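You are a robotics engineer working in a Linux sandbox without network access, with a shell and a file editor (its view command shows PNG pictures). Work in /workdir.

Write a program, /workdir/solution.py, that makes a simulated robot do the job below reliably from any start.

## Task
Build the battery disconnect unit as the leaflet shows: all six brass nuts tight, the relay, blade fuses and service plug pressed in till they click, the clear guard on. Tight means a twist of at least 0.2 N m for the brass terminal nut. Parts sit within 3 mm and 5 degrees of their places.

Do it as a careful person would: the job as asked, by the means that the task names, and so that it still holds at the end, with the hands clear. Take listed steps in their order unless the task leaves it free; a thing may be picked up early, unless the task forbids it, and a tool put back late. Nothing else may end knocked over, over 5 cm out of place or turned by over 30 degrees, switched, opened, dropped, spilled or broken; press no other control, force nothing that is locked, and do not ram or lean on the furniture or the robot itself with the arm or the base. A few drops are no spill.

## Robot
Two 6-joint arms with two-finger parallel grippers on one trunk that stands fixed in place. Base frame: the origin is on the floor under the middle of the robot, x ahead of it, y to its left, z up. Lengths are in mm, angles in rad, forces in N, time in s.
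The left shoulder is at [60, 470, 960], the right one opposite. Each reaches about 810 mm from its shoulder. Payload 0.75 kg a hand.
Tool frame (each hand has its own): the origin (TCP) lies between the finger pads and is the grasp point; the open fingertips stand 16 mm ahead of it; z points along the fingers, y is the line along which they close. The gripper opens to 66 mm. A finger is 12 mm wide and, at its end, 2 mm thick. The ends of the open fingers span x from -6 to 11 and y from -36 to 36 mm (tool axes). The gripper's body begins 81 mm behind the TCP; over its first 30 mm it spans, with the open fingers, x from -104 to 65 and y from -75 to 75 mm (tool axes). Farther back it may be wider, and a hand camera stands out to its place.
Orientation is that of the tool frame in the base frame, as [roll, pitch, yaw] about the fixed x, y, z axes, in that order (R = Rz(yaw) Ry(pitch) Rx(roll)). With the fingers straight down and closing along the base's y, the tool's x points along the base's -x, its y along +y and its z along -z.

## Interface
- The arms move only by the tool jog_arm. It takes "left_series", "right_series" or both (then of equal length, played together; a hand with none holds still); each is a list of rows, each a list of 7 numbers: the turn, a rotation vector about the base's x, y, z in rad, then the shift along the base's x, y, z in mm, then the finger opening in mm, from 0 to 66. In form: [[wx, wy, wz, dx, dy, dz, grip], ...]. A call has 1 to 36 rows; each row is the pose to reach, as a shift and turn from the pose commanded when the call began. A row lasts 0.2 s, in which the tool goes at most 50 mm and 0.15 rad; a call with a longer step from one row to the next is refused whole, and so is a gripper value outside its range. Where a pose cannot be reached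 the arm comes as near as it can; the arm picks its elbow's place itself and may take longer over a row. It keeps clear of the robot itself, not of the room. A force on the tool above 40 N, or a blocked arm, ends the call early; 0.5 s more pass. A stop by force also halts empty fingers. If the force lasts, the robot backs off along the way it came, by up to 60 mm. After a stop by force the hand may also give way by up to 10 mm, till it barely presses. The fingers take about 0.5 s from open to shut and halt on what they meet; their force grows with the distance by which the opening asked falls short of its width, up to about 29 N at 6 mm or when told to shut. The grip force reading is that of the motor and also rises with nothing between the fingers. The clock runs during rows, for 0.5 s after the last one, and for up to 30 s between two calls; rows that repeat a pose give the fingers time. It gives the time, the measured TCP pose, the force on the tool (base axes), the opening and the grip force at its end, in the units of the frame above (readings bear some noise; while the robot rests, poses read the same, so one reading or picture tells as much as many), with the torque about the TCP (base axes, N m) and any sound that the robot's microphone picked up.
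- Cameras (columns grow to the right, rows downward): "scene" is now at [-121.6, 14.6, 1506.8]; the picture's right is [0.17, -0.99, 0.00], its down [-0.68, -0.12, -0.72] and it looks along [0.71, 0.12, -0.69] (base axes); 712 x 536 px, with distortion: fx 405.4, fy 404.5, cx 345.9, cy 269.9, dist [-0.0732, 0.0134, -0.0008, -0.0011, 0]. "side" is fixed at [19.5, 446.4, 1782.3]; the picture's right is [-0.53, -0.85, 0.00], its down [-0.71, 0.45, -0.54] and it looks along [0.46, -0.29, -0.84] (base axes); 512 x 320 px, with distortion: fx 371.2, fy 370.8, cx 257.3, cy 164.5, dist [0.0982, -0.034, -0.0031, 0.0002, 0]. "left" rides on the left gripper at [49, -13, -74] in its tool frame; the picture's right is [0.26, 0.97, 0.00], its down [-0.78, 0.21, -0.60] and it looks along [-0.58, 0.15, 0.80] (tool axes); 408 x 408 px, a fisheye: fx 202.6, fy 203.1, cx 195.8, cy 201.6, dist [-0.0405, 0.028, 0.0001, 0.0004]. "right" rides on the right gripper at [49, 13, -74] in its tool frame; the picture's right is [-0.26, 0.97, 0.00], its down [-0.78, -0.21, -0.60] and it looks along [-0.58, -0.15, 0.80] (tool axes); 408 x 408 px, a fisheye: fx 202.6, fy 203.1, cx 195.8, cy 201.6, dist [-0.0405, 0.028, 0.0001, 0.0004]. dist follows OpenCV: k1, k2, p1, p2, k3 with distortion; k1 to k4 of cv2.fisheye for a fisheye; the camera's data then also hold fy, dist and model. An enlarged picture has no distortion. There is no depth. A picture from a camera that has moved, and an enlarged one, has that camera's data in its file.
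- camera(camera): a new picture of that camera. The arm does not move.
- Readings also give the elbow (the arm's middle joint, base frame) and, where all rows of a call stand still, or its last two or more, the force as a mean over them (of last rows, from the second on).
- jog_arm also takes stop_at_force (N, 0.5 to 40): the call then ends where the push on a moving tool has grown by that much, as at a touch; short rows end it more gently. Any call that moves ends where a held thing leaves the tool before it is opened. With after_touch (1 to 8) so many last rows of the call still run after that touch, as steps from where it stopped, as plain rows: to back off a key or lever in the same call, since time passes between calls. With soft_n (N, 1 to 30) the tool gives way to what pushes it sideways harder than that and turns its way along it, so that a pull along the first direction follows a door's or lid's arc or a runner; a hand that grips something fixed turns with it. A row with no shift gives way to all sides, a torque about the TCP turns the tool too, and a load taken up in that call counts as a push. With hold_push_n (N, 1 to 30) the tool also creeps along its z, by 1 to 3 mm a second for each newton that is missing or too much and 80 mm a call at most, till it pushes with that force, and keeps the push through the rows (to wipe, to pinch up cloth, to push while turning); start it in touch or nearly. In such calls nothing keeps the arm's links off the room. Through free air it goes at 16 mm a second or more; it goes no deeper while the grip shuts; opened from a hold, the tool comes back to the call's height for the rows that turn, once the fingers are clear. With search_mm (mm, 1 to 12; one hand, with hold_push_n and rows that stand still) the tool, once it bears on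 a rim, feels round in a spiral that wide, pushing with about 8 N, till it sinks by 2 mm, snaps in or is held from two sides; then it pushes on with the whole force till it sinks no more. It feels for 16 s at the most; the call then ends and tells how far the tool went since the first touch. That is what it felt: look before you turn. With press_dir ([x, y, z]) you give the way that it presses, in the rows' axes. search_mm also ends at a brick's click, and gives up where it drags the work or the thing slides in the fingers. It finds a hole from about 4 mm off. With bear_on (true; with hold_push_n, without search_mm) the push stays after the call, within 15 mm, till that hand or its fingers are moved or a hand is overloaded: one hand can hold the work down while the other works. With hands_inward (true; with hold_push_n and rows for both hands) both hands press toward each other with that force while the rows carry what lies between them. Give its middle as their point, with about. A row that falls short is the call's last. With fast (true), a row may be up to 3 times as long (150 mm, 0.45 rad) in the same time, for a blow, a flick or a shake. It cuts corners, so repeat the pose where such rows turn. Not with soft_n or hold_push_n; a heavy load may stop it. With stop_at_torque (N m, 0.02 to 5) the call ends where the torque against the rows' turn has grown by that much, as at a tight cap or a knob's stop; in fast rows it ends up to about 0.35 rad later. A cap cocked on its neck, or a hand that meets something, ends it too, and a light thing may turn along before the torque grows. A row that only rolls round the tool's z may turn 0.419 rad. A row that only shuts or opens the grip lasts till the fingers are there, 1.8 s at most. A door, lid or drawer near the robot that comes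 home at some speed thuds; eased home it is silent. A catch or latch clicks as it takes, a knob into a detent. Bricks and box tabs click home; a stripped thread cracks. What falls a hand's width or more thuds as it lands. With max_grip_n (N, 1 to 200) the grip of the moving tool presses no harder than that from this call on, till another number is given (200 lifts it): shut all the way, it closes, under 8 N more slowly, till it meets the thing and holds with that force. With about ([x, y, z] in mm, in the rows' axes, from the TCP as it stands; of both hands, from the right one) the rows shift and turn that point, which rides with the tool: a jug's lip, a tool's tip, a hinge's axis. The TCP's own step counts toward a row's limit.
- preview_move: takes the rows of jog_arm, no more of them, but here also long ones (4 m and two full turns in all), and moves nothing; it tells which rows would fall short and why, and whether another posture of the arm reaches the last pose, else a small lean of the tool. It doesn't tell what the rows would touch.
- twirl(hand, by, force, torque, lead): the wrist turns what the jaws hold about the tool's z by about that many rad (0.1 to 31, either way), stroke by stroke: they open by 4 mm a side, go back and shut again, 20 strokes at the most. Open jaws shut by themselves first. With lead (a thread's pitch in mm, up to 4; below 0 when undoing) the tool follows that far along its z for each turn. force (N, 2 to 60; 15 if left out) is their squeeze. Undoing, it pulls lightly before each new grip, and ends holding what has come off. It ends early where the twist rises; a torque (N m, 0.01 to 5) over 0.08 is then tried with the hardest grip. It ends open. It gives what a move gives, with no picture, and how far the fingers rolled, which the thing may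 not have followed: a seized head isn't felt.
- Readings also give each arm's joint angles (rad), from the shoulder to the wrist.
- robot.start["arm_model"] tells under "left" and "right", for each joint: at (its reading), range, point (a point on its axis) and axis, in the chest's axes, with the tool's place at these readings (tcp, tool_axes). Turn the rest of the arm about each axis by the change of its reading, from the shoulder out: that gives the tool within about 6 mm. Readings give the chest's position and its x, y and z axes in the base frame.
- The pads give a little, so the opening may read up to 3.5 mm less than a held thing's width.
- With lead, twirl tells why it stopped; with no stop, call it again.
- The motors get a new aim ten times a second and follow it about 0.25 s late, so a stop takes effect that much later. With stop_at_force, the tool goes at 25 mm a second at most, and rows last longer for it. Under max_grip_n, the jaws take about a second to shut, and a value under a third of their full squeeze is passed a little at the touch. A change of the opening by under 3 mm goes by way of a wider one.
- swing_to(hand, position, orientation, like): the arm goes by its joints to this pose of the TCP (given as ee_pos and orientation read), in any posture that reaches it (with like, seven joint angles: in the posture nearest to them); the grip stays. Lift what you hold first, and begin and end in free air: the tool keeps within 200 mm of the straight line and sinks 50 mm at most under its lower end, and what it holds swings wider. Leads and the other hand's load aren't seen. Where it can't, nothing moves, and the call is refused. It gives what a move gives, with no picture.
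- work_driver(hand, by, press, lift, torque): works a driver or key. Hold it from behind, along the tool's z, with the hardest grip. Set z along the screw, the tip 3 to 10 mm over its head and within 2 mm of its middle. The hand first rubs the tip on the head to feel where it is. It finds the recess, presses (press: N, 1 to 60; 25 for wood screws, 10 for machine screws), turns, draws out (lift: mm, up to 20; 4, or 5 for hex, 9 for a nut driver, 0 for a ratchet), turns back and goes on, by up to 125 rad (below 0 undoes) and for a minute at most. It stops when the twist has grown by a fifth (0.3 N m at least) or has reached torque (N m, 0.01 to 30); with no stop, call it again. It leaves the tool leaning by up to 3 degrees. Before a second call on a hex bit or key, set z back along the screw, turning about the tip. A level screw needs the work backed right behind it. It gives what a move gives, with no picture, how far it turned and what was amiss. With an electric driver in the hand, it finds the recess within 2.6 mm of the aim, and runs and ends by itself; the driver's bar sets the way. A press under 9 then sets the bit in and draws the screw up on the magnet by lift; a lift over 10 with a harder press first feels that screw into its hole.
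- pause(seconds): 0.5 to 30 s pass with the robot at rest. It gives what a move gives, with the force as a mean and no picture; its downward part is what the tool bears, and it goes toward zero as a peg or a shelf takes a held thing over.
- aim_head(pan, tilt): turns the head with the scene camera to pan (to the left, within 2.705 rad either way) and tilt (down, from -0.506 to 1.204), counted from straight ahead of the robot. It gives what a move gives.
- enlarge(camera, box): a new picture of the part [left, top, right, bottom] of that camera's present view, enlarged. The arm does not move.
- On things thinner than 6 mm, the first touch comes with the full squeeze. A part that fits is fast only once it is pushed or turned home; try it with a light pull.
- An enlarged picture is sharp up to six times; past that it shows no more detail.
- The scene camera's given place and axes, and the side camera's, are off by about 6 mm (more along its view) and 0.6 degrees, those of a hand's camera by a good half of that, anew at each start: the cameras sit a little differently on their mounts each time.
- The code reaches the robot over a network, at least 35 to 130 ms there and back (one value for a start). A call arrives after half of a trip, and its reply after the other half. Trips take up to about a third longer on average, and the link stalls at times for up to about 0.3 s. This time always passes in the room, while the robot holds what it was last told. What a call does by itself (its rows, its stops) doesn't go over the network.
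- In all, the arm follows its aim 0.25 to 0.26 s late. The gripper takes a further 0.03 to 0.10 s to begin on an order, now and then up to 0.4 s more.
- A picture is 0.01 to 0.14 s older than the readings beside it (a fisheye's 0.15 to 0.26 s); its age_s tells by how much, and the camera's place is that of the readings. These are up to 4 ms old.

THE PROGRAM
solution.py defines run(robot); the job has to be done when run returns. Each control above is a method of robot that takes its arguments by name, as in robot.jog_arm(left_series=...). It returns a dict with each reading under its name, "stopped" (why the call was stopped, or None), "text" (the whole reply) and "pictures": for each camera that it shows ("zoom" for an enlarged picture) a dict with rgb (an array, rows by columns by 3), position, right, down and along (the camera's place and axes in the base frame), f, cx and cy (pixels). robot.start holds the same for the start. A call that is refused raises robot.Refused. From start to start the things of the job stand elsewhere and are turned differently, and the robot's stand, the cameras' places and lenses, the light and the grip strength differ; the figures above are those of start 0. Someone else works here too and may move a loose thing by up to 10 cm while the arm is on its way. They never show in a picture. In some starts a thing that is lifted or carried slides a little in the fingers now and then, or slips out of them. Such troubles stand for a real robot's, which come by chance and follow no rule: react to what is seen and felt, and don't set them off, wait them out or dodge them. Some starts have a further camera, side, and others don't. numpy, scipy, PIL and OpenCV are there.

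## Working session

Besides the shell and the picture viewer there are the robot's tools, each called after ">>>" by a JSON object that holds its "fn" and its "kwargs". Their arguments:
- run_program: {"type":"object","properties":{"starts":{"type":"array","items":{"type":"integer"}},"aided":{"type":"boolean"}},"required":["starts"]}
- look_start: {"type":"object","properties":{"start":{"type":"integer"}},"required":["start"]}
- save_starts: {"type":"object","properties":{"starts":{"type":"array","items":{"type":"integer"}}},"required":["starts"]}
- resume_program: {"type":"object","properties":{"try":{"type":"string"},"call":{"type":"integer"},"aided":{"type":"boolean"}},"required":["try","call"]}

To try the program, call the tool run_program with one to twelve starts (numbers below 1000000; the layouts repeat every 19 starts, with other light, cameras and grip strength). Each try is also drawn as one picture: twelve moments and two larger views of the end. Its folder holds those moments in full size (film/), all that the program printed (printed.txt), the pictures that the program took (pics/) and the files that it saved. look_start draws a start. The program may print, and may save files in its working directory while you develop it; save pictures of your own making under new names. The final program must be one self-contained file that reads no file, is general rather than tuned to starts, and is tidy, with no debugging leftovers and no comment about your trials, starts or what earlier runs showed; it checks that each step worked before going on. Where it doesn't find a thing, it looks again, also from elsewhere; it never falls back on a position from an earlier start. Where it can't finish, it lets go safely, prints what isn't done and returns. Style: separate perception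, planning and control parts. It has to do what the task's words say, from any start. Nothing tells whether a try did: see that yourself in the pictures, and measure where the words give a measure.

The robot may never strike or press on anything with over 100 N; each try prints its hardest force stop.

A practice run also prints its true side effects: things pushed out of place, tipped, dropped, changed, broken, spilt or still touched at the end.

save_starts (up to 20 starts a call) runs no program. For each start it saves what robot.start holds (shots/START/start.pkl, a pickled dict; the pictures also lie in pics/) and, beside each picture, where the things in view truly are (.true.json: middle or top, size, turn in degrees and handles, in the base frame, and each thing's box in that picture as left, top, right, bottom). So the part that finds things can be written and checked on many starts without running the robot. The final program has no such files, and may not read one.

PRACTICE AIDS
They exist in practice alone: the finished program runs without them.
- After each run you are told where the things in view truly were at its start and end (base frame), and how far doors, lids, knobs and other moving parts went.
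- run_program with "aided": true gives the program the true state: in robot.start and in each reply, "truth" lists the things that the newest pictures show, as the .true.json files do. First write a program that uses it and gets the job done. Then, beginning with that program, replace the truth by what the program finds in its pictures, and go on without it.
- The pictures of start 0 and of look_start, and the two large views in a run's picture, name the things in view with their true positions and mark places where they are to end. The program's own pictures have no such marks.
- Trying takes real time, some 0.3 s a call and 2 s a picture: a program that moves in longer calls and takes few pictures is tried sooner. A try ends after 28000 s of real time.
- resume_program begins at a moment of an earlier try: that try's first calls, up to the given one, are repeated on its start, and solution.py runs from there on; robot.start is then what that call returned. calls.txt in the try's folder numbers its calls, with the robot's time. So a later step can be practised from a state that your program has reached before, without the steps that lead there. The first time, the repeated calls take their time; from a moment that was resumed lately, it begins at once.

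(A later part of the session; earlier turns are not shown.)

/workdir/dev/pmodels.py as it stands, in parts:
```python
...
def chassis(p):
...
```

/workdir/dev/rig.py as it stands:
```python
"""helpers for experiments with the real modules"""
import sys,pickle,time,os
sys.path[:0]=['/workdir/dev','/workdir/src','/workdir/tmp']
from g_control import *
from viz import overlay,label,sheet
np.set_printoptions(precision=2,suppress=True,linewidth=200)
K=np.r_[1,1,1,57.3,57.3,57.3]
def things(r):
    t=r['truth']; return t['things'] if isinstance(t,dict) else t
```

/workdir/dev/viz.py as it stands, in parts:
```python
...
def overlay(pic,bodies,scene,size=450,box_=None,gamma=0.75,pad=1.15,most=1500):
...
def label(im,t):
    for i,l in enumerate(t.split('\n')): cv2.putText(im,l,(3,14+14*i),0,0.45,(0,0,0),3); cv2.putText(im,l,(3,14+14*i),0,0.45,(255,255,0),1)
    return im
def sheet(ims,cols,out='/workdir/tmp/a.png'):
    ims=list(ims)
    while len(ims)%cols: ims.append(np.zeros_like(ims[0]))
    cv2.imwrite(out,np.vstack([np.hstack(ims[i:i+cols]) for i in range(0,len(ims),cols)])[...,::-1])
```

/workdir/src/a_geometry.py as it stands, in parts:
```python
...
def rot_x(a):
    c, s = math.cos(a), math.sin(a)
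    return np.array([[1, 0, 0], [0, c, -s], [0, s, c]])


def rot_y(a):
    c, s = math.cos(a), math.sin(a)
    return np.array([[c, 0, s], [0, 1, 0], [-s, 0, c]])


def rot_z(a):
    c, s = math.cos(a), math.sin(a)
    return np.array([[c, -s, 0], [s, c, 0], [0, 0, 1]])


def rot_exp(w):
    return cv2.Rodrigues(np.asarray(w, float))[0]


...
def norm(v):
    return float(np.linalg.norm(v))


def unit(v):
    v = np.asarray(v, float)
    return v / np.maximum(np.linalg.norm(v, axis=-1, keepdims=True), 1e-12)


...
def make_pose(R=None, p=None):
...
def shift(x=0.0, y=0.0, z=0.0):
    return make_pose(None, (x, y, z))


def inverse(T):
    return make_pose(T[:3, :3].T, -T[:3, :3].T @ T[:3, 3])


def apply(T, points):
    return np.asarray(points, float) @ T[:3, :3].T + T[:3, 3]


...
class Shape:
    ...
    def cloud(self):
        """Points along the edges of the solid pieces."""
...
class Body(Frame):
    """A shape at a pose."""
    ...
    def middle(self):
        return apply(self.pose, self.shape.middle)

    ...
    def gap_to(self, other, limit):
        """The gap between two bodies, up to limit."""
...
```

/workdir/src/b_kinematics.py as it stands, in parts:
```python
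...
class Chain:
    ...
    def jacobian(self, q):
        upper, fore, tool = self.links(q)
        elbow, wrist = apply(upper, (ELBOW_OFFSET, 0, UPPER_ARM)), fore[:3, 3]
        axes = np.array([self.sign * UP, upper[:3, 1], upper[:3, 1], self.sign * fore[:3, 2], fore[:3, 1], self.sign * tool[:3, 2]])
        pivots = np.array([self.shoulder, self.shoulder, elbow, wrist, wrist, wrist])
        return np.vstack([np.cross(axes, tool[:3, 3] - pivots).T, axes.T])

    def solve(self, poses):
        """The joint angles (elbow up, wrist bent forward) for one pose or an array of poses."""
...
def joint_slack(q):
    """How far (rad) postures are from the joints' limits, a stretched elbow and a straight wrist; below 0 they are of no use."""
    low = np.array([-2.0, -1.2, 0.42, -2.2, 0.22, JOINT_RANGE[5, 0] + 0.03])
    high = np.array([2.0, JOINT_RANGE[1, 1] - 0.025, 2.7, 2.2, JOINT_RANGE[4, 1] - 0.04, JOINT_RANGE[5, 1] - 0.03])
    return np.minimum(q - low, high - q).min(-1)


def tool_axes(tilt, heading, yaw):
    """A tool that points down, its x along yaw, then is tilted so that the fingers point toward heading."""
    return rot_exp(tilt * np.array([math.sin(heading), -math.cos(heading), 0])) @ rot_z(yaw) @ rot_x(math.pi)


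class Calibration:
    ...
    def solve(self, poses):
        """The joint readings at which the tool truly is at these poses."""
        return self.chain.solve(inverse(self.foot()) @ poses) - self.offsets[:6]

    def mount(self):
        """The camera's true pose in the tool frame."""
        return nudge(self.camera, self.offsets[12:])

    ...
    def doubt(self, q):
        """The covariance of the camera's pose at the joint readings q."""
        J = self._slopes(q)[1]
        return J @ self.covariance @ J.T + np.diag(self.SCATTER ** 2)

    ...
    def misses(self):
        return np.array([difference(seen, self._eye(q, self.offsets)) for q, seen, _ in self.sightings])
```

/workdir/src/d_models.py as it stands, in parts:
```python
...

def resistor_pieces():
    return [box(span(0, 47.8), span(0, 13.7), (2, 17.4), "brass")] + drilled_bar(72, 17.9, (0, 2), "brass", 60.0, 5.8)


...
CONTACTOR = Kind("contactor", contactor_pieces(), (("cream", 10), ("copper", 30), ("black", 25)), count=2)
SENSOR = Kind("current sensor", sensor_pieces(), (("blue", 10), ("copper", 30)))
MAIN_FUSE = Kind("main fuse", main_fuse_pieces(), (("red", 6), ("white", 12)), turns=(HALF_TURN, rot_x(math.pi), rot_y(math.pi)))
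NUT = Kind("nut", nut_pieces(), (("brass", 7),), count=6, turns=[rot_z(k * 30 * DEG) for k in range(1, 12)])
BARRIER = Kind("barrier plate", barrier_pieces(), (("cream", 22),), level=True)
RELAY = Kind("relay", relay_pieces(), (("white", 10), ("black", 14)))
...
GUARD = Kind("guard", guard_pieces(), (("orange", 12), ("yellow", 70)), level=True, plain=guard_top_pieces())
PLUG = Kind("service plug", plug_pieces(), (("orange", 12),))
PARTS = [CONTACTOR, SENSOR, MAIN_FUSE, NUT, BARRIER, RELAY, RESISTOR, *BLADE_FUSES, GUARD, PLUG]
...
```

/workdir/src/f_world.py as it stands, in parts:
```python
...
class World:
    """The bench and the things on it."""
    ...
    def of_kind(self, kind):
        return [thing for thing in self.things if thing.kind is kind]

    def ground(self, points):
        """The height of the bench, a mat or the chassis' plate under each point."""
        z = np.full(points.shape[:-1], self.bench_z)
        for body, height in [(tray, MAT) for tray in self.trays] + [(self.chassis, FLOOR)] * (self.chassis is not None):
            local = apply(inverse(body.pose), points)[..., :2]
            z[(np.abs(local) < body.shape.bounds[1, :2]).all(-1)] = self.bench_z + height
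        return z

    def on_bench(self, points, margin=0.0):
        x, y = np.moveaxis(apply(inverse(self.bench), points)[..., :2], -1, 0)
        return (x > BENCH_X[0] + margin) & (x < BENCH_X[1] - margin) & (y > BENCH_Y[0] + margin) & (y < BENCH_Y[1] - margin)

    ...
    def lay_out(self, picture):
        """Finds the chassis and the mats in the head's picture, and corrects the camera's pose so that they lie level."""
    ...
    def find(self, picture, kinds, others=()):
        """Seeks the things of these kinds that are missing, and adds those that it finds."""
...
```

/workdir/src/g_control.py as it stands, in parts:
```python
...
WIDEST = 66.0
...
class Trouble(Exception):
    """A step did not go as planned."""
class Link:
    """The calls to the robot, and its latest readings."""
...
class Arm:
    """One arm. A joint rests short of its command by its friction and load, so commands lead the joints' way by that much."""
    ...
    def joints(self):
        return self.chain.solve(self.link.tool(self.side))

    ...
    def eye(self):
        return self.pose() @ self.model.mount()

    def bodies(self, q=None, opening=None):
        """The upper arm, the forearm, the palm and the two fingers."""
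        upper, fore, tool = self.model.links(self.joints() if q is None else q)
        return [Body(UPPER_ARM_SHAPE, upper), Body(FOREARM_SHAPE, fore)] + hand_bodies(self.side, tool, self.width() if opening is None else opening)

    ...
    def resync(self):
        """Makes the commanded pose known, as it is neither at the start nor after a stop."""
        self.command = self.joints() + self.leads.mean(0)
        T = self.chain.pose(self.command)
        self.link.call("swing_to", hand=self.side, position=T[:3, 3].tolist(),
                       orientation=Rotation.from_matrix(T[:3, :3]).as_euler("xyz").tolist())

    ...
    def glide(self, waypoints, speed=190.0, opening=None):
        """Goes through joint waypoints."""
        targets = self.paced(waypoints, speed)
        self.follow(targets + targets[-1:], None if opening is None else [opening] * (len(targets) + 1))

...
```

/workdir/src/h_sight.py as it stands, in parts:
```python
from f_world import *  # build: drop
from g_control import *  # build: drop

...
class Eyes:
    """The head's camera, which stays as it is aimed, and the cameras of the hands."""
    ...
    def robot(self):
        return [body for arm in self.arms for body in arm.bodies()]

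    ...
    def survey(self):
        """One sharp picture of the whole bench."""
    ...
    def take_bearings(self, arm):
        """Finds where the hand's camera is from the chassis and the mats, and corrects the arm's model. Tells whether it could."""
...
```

```bash
cd /workdir; cat > src/i_planning.py <<'E'
from h_sight import *  # build: drop
from collections import namedtuple  # build: import

# ----------------------------------------------------------------------------
# Planning: how to hold each thing, and where it belongs
# ----------------------------------------------------------------------------

PINCH = np.array([3.0, 0.0, 11.0])      # where the pads bear, in the tool frame
HOVER = 35.0                            # a hand comes to a hold, and leaves it, from so far above

Grip = namedtuple("Grip", "centre axis width cost", defaults=[0.0])
Place = namedtuple("Place", "name kind pose depth")     # depth: how far the thing sinks in from where it first meets the chassis
Move = namedtuple("Move", "arm hold width opening goal final")


def around(axis, start, degrees):
    return [rot_exp(axis * a * DEG) @ start for a in degrees]


GRIPS = {
    CHASSIS: [Grip((0, 0, 46), axis, 19.5) for axis in around(UP, Y_AXIS, range(0, 180, 15))],
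    CONTACTOR: [Grip((0, 0, 38), axis, 41.4, 2 * axis[0] ** 2) for axis in around(UP, Y_AXIS, (0, -18, 18, -34, 34))]
    + [Grip((0, 0, 22), axis, 41.4, 2.0) for axis in around(UP, Y_AXIS, range(0, 180, 30))],
    SENSOR: [Grip((0, 0, 2), Y_AXIS, 29.8), Grip((0, 0, 8), X_AXIS, 39.4, 0.8), Grip((0, 0, 0), UP, 22, 0.5)],
    MAIN_FUSE: [Grip((0, 0, 0), axis, 25.8) for axis in around(X_AXIS, Y_AXIS, range(0, 180, 12))],
    NUT: [Grip((0, 0, 11.5), axis, 26.8) for axis in around(UP, X_AXIS, range(15, 180, 30))],
    BARRIER: [Grip((x, 0, 55), Y_AXIS, 3, abs(x) / 60) for x in (0, -35, 35)],
    RELAY: [Grip((0, 0, 27), axis, 27.7) for axis in (X_AXIS, Y_AXIS)],
    RESISTOR: [Grip((0, 0, 11), Y_AXIS, 13.7), Grip((0, 0, 11), X_AXIS, 47.8, 0.3)],
    **{kind: [Grip((x, 0, 23), Y_AXIS, 28, abs(x) / 8) for x in (0, -2.2, 2.2, -4.2, 4.2)] + [Grip((0, 0, 26), X_AXIS, 8, 0.2)]
       for kind in BLADE_FUSES},
    GUARD: [Grip((x, 0, 85), Y_AXIS, 16, abs(x) / 20) for x in (0, -14, 14)],
    PLUG: [Grip((0, 0, 47), Y_AXIS, 44), Grip((0, 0, 28), Y_AXIS, 52, 0.6), Grip((0, 0, 29), X_AXIS, 24, 0.3)],
}

UPRIGHT, ON_FACE, ON_SIDE = [np.eye(3)], [rot_y(a * DEG) for a in (90, -90)], [rot_x(a * DEG) for a in (90, -90)]
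RESTS = {
    CONTACTOR: UPRIGHT, SENSOR: UPRIGHT + ON_SIDE, NUT: UPRIGHT, RELAY: ON_FACE + ON_SIDE, RESISTOR: UPRIGHT + ON_SIDE,
    MAIN_FUSE: [rot_x(a * DEG) for a in range(0, 360, 36)], PLUG: UPRIGHT + ON_FACE, **{kind: ON_FACE for kind in BLADE_FUSES},
}

BARS = [Place("back contactor", CONTACTOR, shift(47.5, POST_Y[1], FLOOR), 15.2), Place("front contactor", CONTACTOR, shift(47.5, POST_Y[0], FLOOR), 15.2),
        Place("main fuse", MAIN_FUSE, shift(-47.5, POST_Y[1], POST_TOP[0] + 1.5), 13), Place("current sensor", SENSOR, shift(-47.5, POST_Y[0], POST_TOP[0] + 5.3), 13)]
NUTS = [Place(f"{row} {column} nut", NUT, shift(x, y, top - 10), 10)
        for row, y in zip(("back", "front"), POST_Y[::-1]) for column, x, top in zip(("left", "middle", "right"), POST_X, STUD_TOP)]
PLATE = Place("barrier plate", BARRIER, shift(0, 36, FLOOR), 25.6)
SMALL_PARTS = [Place("relay", RELAY, shift(-26, SOCKET_Y, 20.7), 10.8), Place("resistor", RESISTOR, shift(-92.1, SOCKET_Y, FLOOR), 10.4)]
SMALL_PARTS += [Place(kind.name, kind, shift(x, SOCKET_Y, 19.5), 12) for kind, x in zip(BLADE_FUSES, FUSE_X.values())]
COVER = Place("guard", GUARD, shift(0, 36, FLOOR), 9.8)
SERVICE = Place("service plug", PLUG, shift(108, SOCKET_Y, 19.5), 16)


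class Holds:
    """The ways to hold a kind of thing: poses of the tool in the thing's frame, with the width between the fingers and a cost."""

    def __init__(self, kind):
        holds = []
        for grip in GRIPS[kind]:
            start = -UP if abs(grip.axis[2]) < 1e-6 else X_AXIS
            for z, y in itertools.product(around(grip.axis, start, np.arange(0, 360, 7.5)), (grip.axis, -grip.axis)):
                R = np.c_[np.cross(y, z), y, z]
                holds.append((make_pose(R, grip.centre - R @ PINCH), grip.width, grip.cost))
        self.poses, self.widths, self.costs = (np.array(column) for column in zip(*holds))

    def usable(self, R):
        """The holds that come from above, with the fingers side by side, when the thing is turned by R."""
        heights = R[2] @ self.poses[:, :3, :3]
        return np.flatnonzero((heights[:, 2] < -math.cos(56 * DEG)) & (np.abs(heights[:, 1]) < math.sin(33 * DEG)))


def raised(T, by):
    """Poses of the tool, backed off upward between the planes of its pads."""
    y = T[..., :3, 1]
    result = T.copy()
    result[..., :3, 3] += by * unit(UP - y * y[..., 2:])
    return result


def posture_cost(arm, T, hover=HOVER):
    """How awkward it is for the arm to hold its tool at these poses; inf where it can't, or can't leave them."""
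    slack = np.minimum(joint_slack(arm.model.solve(T)), joint_slack(arm.model.solve(raised(T, hover))))
    tilt, lean = np.arccos(np.clip(-T[..., 2, 2], -1, 1)), T[..., 2, 1]
    cost = (tilt / (42 * DEG)) ** 2 + (lean / 0.33) ** 2 + 1.2 * np.exp(-np.abs(slack) / 0.04)
    return np.where(slack > 0.015, cost, np.inf)


class Planner:
    """Finds holds, regrasps and ways that keep clear of everything."""

    REGRASP = 3.0       # the cost of setting a thing down and taking it anew

    def __init__(self, world, arms):
        self.world, self.arms = world, arms
        self.holds = functools.cache(Holds)

    def obstacles(self, arm, without=()):
        return self.world.bodies(without) + self.world.furniture + [b for other in self.arms if other is not arm for b in other.bodies()]

    def gap(self, body, obstacles, limit, ground_bonus=0.0):
        gaps = [body.gap_to(other, limit) for other in obstacles if norm(other.middle() - body.middle()) < other.shape.radius + body.shape.radius + limit]
        return min([limit, body.corners()[:, 2].min() - self.world.bench_z + ground_bonus] + gaps)

    def clearance(self, arm, q, opening, obstacles, limit=6.0):
        """The least gap round the arm; the parts far from the fingertips must keep farther off."""
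        least = limit
        for body, extra in list(zip(arm.bodies(q, opening), (15, 10, 3, 0, 0)))[::-1]:
            least = min(least, self.gap(body, obstacles, limit + extra) - extra)
            if least < 0:
                break
        return least

    def access(self, arm, T, width, obstacles, plays=(6.0, 3.0)):
        """What it costs to bring open fingers to the pose T, and how wide they then open."""
        best = np.inf, None
        for play in plays:
            opening, gap = min(WIDEST, width + 2 * play), np.inf
            for by in (0, 12, HOVER):
                gap = min(gap, self.clearance(arm, arm.model.solve(raised(T, by)), opening, obstacles, 3.0) if gap > 0.8 else gap)
            if gap > 0.8:
                best = min(best, (0.25 * (3 - gap) + 0.1 * (plays[0] - play), opening))
            if best[0] < 0.3:
                break
        return best

    def _ways_to_hold(self, thing, poses, most, hover=HOVER, plays=(6.0, 3.0)):
        """The best ways to hold the thing at any of these poses: {(arm, hold): (cost, opening, pose)}."""
        holds, options, ways = self.holds(thing.kind), [], {}
        for (a, arm), pose in itertools.product(enumerate(self.arms), poses):
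            usable = holds.usable(pose[:3, :3])
            costs = posture_cost(arm, pose @ holds.poses[usable], hover) + holds.costs[usable] / 2
            options += [(cost, a, h, pose) for cost, h in zip(costs, usable) if cost < np.inf]
        obstacles, checked = [self.obstacles(arm, [thing]) for arm in self.arms], [0] * len(self.arms)
        for cost, a, h, pose in sorted(options, key=lambda option: option[0]):
            if (a, h) not in ways and checked[a] < most:
                checked[a] += 1
                extra, opening = self.access(self.arms[a], pose @ holds.poses[h], holds.widths[h], obstacles[a] + [Body(thing.shape, pose)], plays)
                if extra < np.inf:
                    ways[a, h] = cost + extra, opening, pose
        return ways

    def next_move(self, thing, goals, depth=0.0, shunned=()):
        """The first move of the cheapest chain that takes the thing to one of the goals, and the chain's cost."""
        holds = self.holds(thing.kind)
        goals = np.array([goal @ make_pose(turn) for goal in goals for turn in thing.kind.turns])
        best = self._direct(thing, goals, depth, shunned)
        if best[0] > self.REGRASP + 2 and thing.kind in RESTS:
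            starts = {key: way for key, way in self._ways_to_hold(thing, [thing.pose], 90).items() if key not in shunned}
            ends = self._ways_to_hold(thing, goals, 120, depth + 15, (3.0,))
            cost, (a, h), rest = self._by_rests(thing, starts, ends)
            if cost < best[0]:
                best = cost, Move(self.arms[a], holds.poses[h], holds.widths[h], starts[a, h][1], rest, False)
        return best

    def _direct(self, thing, goals, depth, shunned):
        holds, options, best = self.holds(thing.kind), [], (np.inf, None)
        usable = holds.usable(thing.pose[:3, :3])
        for a, arm in enumerate(self.arms):
            G = holds.poses[usable]
            ends = goals[:, None] @ G
            fitting = (ends[..., 2, 2] < -math.cos(56 * DEG)) & (np.abs(ends[..., 2, 1]) < math.sin(20 * DEG))
            costs = 0.7 * posture_cost(arm, thing.pose @ G) + holds.costs[usable] + np.where(fitting, posture_cost(arm, ends, depth + 15), np.inf)
            options += [(costs[g, k], a, usable[k], g) for g, k in np.argwhere(np.isfinite(costs)) if (a, usable[k]) not in shunned]
        obstacles, picks = [self.obstacles(arm, [thing]) for arm in self.arms], {}
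        for cost, a, h, g in sorted(options)[:400]:
            if cost > best[0] - 0.1:
                break
            arm, G, width = self.arms[a], holds.poses[h], holds.widths[h]
            if (a, h) not in picks:
                picks[a, h] = self.access(arm, thing.pose @ G, width, obstacles[a] + [thing])
            cost += picks[a, h][0]
            if cost < best[0]:
                cost += self.access(arm, goals[g] @ G, width, obstacles[a], (3.0,))[0]
            if cost < best[0]:
                best = cost, Move(arm, G, width, picks[a, h][1], goals[g], True)
        return best

    def free_spots(self, thing, keep_off=()):
        """Places on the bench with room round them."""
        grid = np.stack(np.meshgrid(np.arange(-480, 481, 20.0), np.arange(-180, 161, 20.0), [0.0]), -1).reshape(-1, 3)
        spots = apply(self.world.bench, grid)
        spots[:, 2] = self.world.ground(spots)
        room = np.full(len(spots), 50.0)
        for body, height in itertools.product(self.world.bodies([thing]) + self.world.furniture + list(keep_off), (5, 14)):
            if body not in self.world.trays:
                room = np.minimum(room, body.gap(spots + height * UP, 50))
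        for tray in self.world.trays:
            for low, high in zip(tray.shape.low[1:], tray.shape.high[1:]):
                local = apply(inverse(tray.pose), spots)[:, :2]
                room = np.minimum(room, np.linalg.norm(local - np.clip(local, low[:2], high[:2]), axis=1))
        return spots[room > 24], room[room > 24]

    def rest_at(self, kind, R, spot):
        corners = kind.shape.hull @ R.T
        return make_pose(R, spot - np.r_[(R @ kind.shape.middle)[:2], corners[:, 2].min()])

    def can_rest(self, thing, pose, keep_off=()):
        """Whether the thing would lie on level ground at this pose, clear of the others."""
        body = Body(thing.shape, pose)
        points = apply(pose, thing.shape.cloud[::3])
        points = (points[points[:, 2] < points[:, 2].min() + MAT + 3, None] + 5 * np.array([X_AXIS, -X_AXIS, Y_AXIS, -Y_AXIS])).reshape(-1, 3)
        if np.ptp(self.world.ground(points)) > 0 or not self.world.on_bench(points, 12).all():
            return False
        body.pose = shift(z=8.5) @ pose
        return self.gap(body, self.world.bodies([thing]) + self.world.furniture + list(keep_off), 8.0) > 7.5

    def _rests(self, thing):
        """Poses in which the thing could be set down, in groups that differ only by place and yaw, and what each costs."""
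        spots, room = self.free_spots(thing)
        reach = np.array([np.linalg.norm((spots - arm.chain.shoulder)[:, :2], axis=1) for arm in self.arms])
        costs = (50 - room) / 40 + np.linalg.norm(spots - thing.middle(), axis=1) / 1000
        shared, near = np.argsort(reach.max(0) + 40 * costs)[:36], np.argsort(costs + np.maximum(reach.min(0) - 520, 0) / 100)[:40:3]
        chosen = np.union1d(shared, near)
        yaws = [rot_z(a * DEG) for a in range(0, 30 if thing.kind is NUT else 360, 15)]
        for R in RESTS[thing.kind]:
            turned = np.array([self.rest_at(thing.kind, yaw @ R, np.zeros(3)) for yaw in yaws])
            yield np.concatenate([shift(*spot) @ turned for spot in spots[chosen]]), np.repeat(costs[chosen], len(yaws))

    def _by_rests(self, thing, starts, ends):
        """The cheapest chain from a hold in starts to one in ends by way of one or two rests: its cost, first hold and first rest."""
        holds, count = self.holds(thing.kind), len(self.holds(thing.kind).poses)
        poses, rest_costs, links = [], [], []
        for group, costs in self._rests(thing):
            usable = holds.usable(group[0, :3, :3])
            tips = group[0] @ holds.poses[usable] @ np.array([(x, y, 16, 1) for x in (-2.5, 8.5) for y in (-16, 16)]).T
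            usable = usable[tips[:, 2].min(1) > Body(thing.shape, group[0]).corners()[:, 2].min() + 0.8]
            for a, arm in enumerate(self.arms):
                table = posture_cost(arm, group[:, None] @ holds.poses[usable]) + holds.costs[usable] / 2
                i, k = np.nonzero(np.isfinite(table))
                links.append((i + len(poses), a * count + usable[k], table[i, k]))
            poses += list(group)
            rest_costs += list(costs + self.REGRASP)
        rest, hold, cost = (np.concatenate(column) for column in zip(*links))
        rest_costs, first, last = np.array(rest_costs), np.full(2 * count, np.inf), np.full(2 * count, np.inf)
        for values, ways in ((first, starts), (last, ends)):
            for (a, h), way in ways.items():
                values[a * count + h] = way[0]
        sound = set()
        for _ in range(150):
            onward, to_go = [], last
            for _ in range(2):
                from_rest = np.full(len(poses), np.inf)
                np.minimum.at(from_rest, rest, cost + to_go[hold])
                onward.append((cost + to_go[hold], cost + (from_rest + rest_costs)[rest]))
                to_go = last.copy()
                np.minimum.at(to_go, hold, onward[-1][1])
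            total = first[hold] + onward[1][1]
            if not len(total) or total.min() == np.inf:
                break
            chain = [total.argmin()]
            for taking, setting in ((onward[1][0], onward[0][1]), (onward[0][0], None)):
                chain.append(np.where(rest == rest[chain[-1]], taking, np.inf).argmin())
                further = np.inf if setting is None else np.where(hold == hold[chain[-1]], setting, np.inf)
                if np.min(further) >= last[hold[chain[-1]]]:
                    break
                chain.append(further.argmin())
            for k in (k for k in chain if k not in sound):
                (a, h), pose = divmod(hold[k], count), poses[rest[k]]
                if not self.can_rest(thing, pose):
                    rest_costs[rest[k]] = np.inf
                    break
                obstacles = self.obstacles(self.arms[a], [thing]) + [Body(thing.shape, pose)]
                if self.access(self.arms[a], pose @ holds.poses[h], holds.widths[h], obstacles, (4.0,))[0] == np.inf:
                    cost[k] = np.inf
                    break
                sound.add(k)
            else:
                return total.min(), divmod(hold[chain[0]], count), poses[rest[chain[0]]]
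        return np.inf, (0, 0), None

    def lifted(self, arm, q, height):
        """A posture like q with the tool at least so high, drawn in toward the shoulder where the arm is too short."""
        T = arm.model.pose(q)
        inward = unit((arm.chain.shoulder - T[:3, 3]) * (1, 1, 0))
        for pull in range(0, 200, 10):
            result = arm.model.solve(shift(*pull * inward + max(0, height - T[2, 3]) * UP) @ T)
            if joint_slack(result) > min(0.02, joint_slack(q) - 0.01) and abs(result[5] - q[5]) < 1:
                return result
        return q

    def route(self, arm, goal, opening, held=None):
        """Joint waypoints from where the arm is to the posture goal, as low as is clear. held: (thing, its pose in the tool frame)."""
        start, obstacles = arm.joints(), self.obstacles(arm, held[:1] if held else ())

        def gap(q):
            least = self.clearance(arm, q, opening, obstacles, 14.0)
            return min(least, self.gap(Body(held[0].shape, arm.model.pose(q) @ held[1]), obstacles, 14.0)) if held else least

        at_ends, best = (gap(start), gap(goal)), (-np.inf, None)
        lowest = max(arm.model.pose(q)[2, 3] for q in (start, goal))
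        for height in lowest + np.array([0, 30, 60, 100, 150, 210]):
            corners = [start, self.lifted(arm, start, height), self.lifted(arm, goal, height), goal]
            samples, way = [], [0.0]
            for a, b in zip(corners, corners[1:]):
                step = arm.chain.jacobian((a + b) / 2) @ (b - a)
                length = norm(step[:3]) + 100 * norm(step[3:])
                count = int(length / 15) + 1
                samples += list(np.linspace(a, b, count + 1)[1:])
                way += list(way[-1] + np.arange(1, count + 1) * length / count)
            spare = np.inf
            for q, gone in zip(samples, way[1:]):
                spare = min(spare, gap(q) - min(12.0, at_ends[0] - 2 + gone / 12, at_ends[1] - 2 + (way[-1] - gone) / 12))
                if spare < min(0, best[0]):
                    break
            if spare >= 0:
                return samples
            best = max(best, (spare, samples), key=lambda option: option[0])
        if best[0] < -9:
            raise Trouble(f"no clear way for the {arm.side} arm")
        return best[1]

    def lookouts(self, arm, count=60):
        """Postures, well clear of everything, from which the hand's camera sees the chassis."""
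        random, found, obstacles = np.random.default_rng(0), [], self.obstacles(arm)
        target = apply(self.world.chassis.pose, (0, 0, 40))
        for _ in range(4000):
            offset = np.array([random.uniform(-220, 20), -arm.chain.sign * random.uniform(-60, 260), random.uniform(100, 150)])
            heading = math.atan2(*(target + offset - arm.chain.shoulder)[1::-1]) + random.uniform(-0.9, 0.9)
            T = make_pose(tool_axes(random.uniform(0, 0.9), heading, random.uniform(-math.pi, math.pi)), target + offset)
            q, sight = arm.model.solve(T), unit(apply(inverse(T @ arm.model.mount()), target))
            if joint_slack(q) > 0.08 and sight[2] > 0.85 and self.clearance(arm, q, WIDEST, obstacles, 40.0) > 35:
                found.append(q)
                if len(found) == count:
                    break
        return found
E
cat > src/j_skills.py <<'E'
from i_planning import *  # build: drop

# ----------------------------------------------------------------------------
# Control: the skills
# ----------------------------------------------------------------------------


class Worker:
    """The robot at its bench."""

    def __init__(self, robot):
        self.link, self.world = Link(robot), World()
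        self.arms = [Arm(self.link, side) for side in SIDES]
        self.eyes, self.planner = Eyes(self.link, self.world, self.arms), Planner(self.world, self.arms)

    @staticmethod
    def rest_posture(arm):
        return arm.chain.solve(make_pose(tool_axes(0, 0, math.pi), (270, -610 * arm.chain.sign, 1020)))

    def clear_view(self):
        """Takes both arms out of the head's view, before anything is known of the bench."""
        for arm in self.arms:
            arm.resync()
            arm.glide([self.planner.lifted(arm, arm.joints(), 1020), self.rest_posture(arm)])

    def travel(self, arm, q, opening=None, held=None):
        opening = arm.opening if opening is None else opening
        arm.glide(self.planner.route(arm, q, arm.width() if held else max(opening, arm.opening), held), 120 if held else 190, opening)

    def park(self, arm):
        if np.abs(arm.joints() - self.rest_posture(arm)).max() > 0.1:
            self.travel(arm, self.rest_posture(arm))

    def calibrate(self, arm, views=9):
        """Looks at the chassis from the postures in which the arm's model is least sure."""
        lookouts = self.planner.lookouts(arm)
        for _ in range(2 * views):
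            if len(arm.model.sightings) >= views or not lookouts:
                break
            if arm.model.sightings:
                k = np.argmax([np.linalg.slogdet(arm.model.doubt(q))[1] - 0.15 * norm(q - arm.joints()) for q in lookouts])
            else:
                k = np.argmin([arm.model.pose(q)[2, 2] + abs(q[3]) + abs(q[5]) / 3 for q in lookouts])
            self.travel(arm, lookouts.pop(k), WIDEST)
            self.eyes.take_bearings(arm)
            self.log.append(self.eyes.last)  # build: drop
        if len(arm.model.sightings) < 4:
            raise Trouble(f"the {arm.side} hand's camera could not find the chassis")
        self.park(arm)
E
sed -i 's/from g_control import \*/from j_skills import */' dev/rig.py
cat > solution.py <<'E'
import sys; sys.path.insert(0,'/workdir/dev')
from rig import *
def run(robot):
    w=Worker(robot); w.log=[]; t0=time.process_time()
    shots=[]; orig=w.link.shot
    w.clear_view()
    pic=w.eyes.survey(); stated=pic.frame.pose.copy()
    out=dict(rgb=pic.rgb,f=pic.focal[0],fy=pic.focal[1],cx=pic.centre[0]+.5,cy=pic.centre[1]+.5,position=stated[:3,3],right=stated[:3,0],down=stated[:3,1],along=stated[:3,2])
    pickle.dump((out,things(w.link.readings)),open('scene.pkl','wb'))
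    w.world.lay_out(pic); w.world.find(pic,PARTS,w.eyes.robot())
    print('missing',[k.name for k in PARTS if len(w.world.of_kind(k))<k.count],round(time.process_time()-t0))
    ims=[]
    for a in w.arms:
        w.log=[]; w.calibrate(a); m=a.model.misses()*K
        print(a.side,'q',np.array([l[1] for l in w.log]),'rms',np.sqrt((m**2).mean(0)),'joints',a.model.offsets[:6]/DEG,round(time.process_time()-t0),w.link.readings['clock'])
        for f,q,c in w.log:
            ims.append(label(overlay(f.pairs[0][0],[w.world.chassis]+w.world.trays,w.world.bodies(),260,'all',most=300),f'{q:.2f} {c:.0f}'))
    sheet(ims,6,'cal.png')
    pickle.dump(dict(off=[(a.model.offsets,a.model.camera,a.model.sightings) for a in w.arms],head=w.eyes.head.pose,bench_z=w.world.bench_z,bench=w.world.bench,chassis=w.world.chassis.pose,trays=[t.pose for t in w.world.trays],things=[(t.kind.name,t.pose) for t in w.world.things]),open('state.pkl','wb'))
E
./py -c "import solution"
```

```text
(no output)
```

>>> {"fn": "run_program", "kwargs": {"starts": [13], "aided": true}}

```text
start 13: the program ran to its end; ended at 134 s after 80 calls; force stops 0; side effects: none; picture: runs/010_start13/film.png
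truly, at the start (base frame, mm): disconnect unit chassis middle [503.0, -25.0, 778.0], turned -90.0 degrees; contactor middle [603.0, -262.0, 773.0], turned -90.0 degrees; contactor middle [539.0, -404.0, 773.0], turned 43.0 degrees; main fuse middle [700.0, -295.0, 753.0], turned -2.0 degrees; current sensor middle [331.0, -408.0, 759.0], turned -90.0 degrees; barrier plate middle [469.0, 280.0, 780.0], turned -90.0 degrees; precharge resistor middle [476.0, -287.0, 757.0], turned 115.0 degrees; clear touch guard middle [576.0, 280.0, 795.0], turned -90.0 degrees; brass terminal nut middle [339.0, 96.0, 748.0], turned -48.0 degrees; brass terminal nut middle [293.0, 212.0, 748.0], turned -55.0 degrees; brass terminal nut middle [350.0, 288.0, 756.0], turned -149.0 degrees; brass terminal nut middle [415.0, 186.0, 756.0], turned 174.0 degrees; brass terminal nut middle [317.0, -26.0, 748.0], turned 122.0 degrees; brass terminal nut middle [416.0, 412.0, 756.0], turned -22.0 degrees; precharge relay middle [435.0, -487.0, 758.0], turned -141.0 degrees; yellow blade fuse middle [367.0, -135.0, 744.0], turned 158.0 degrees
truly, at the end (base frame, mm): disconnect unit chassis middle [503.0, -25.0, 778.0], turned -90.0 degrees; contactor middle [603.0, -262.0, 773.0], turned -90.0 degrees; contactor middle [539.0, -404.0, 773.0], turned 43.0 degrees; main fuse middle [700.0, -295.0, 753.0], turned -2.0 degrees; current sensor middle [331.0, -408.0, 759.0], turned -90.0 degrees; barrier plate middle [469.0, 280.0, 780.0], turned -90.0 degrees; precharge resistor middle [476.0, -287.0, 757.0], turned 115.0 degrees; clear touch guard middle [576.0, 280.0, 795.0], turned -90.0 degrees; brass terminal nut middle [339.0, 96.0, 748.0], turned -48.0 degrees; brass terminal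 nut middle [293.0, 212.0, 748.0], turned -55.0 degrees; brass terminal nut middle [350.0, 288.0, 756.0], turned -149.0 degrees; brass terminal nut middle [415.0, 186.0, 756.0], turned 174.0 degrees; brass terminal nut middle [317.0, -26.0, 748.0], turned 122.0 degrees; brass terminal nut middle [416.0, 412.0, 756.0], turned -22.0 degrees; precharge relay middle [435.0, -487.0, 758.0], turned -141.0 degrees; yellow blade fuse middle [367.0, -135.0, 744.0], turned 158.0 degrees
missing [] 15
left q [0.55 0.49 0.59 0.54 0.55 0.53 0.56 0.54 0.5 ] rms [0.32 0.55 0.22 0.09 0.07 0.08] joints [-0.41  0.05  0.05  2.6  -0.56 -0.75] 19 77.5
right q [0.49 0.54 0.5  0.65 0.48 0.49 0.54 0.52 0.55] rms [0.2  0.21 0.09 0.05 0.05 0.04] joints [ 0.22 -0.45 -0.06 -1.5  -0.41  1.31] 22 134.2
```

View /workdir/runs/010_start13/cal.png

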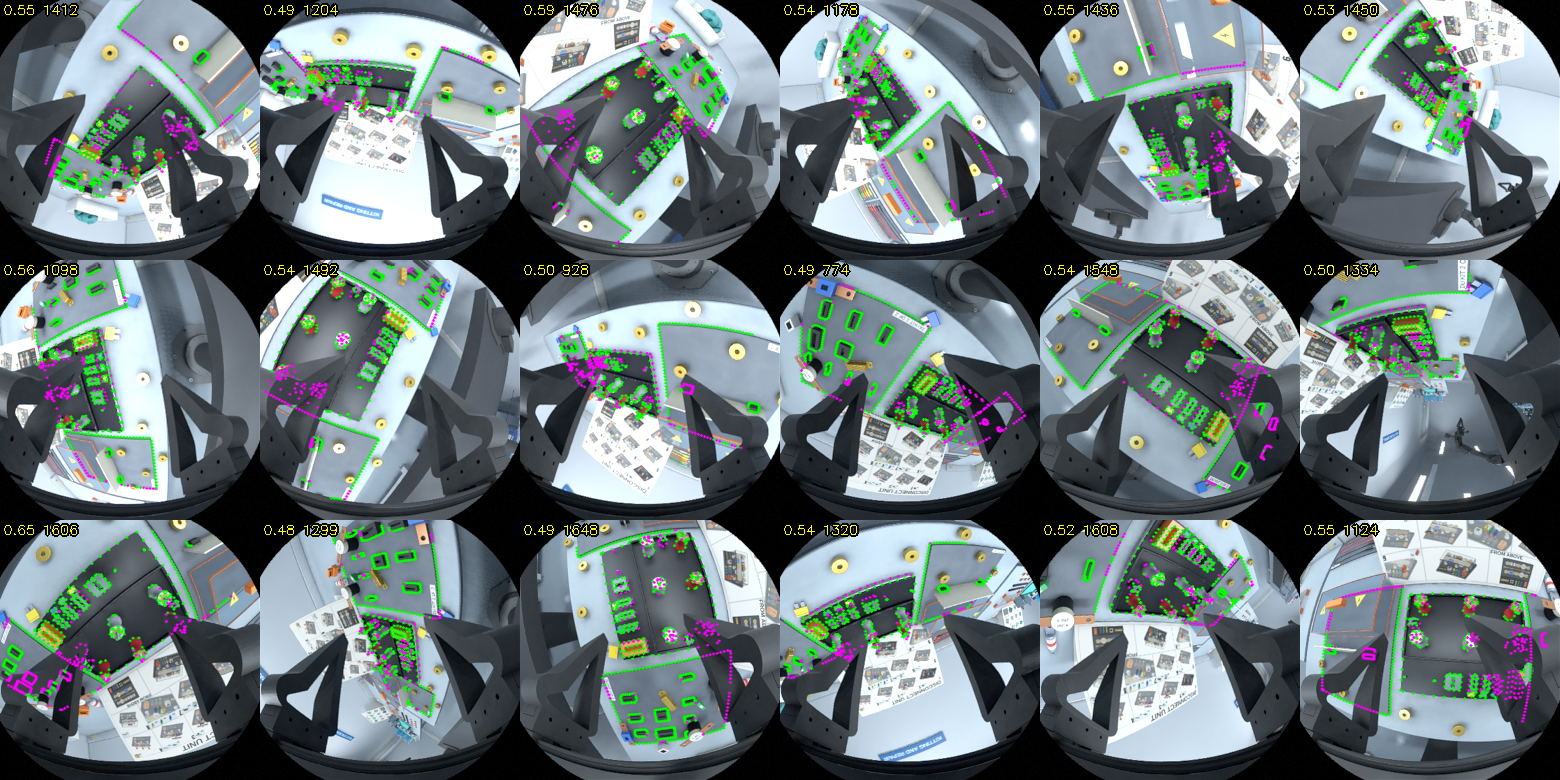

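```bash
cd /workdir; ls runs/010_start13; du -sh runs/010_start13; df -h . | tail -1
```

```text
cal.png
calls.txt
film
film.png
pics
printed.txt
scene.pkl
solution.py
state.pkl
33M	runs/010_start13
/dev/vda        252G  2.0G   80G   3% /
```

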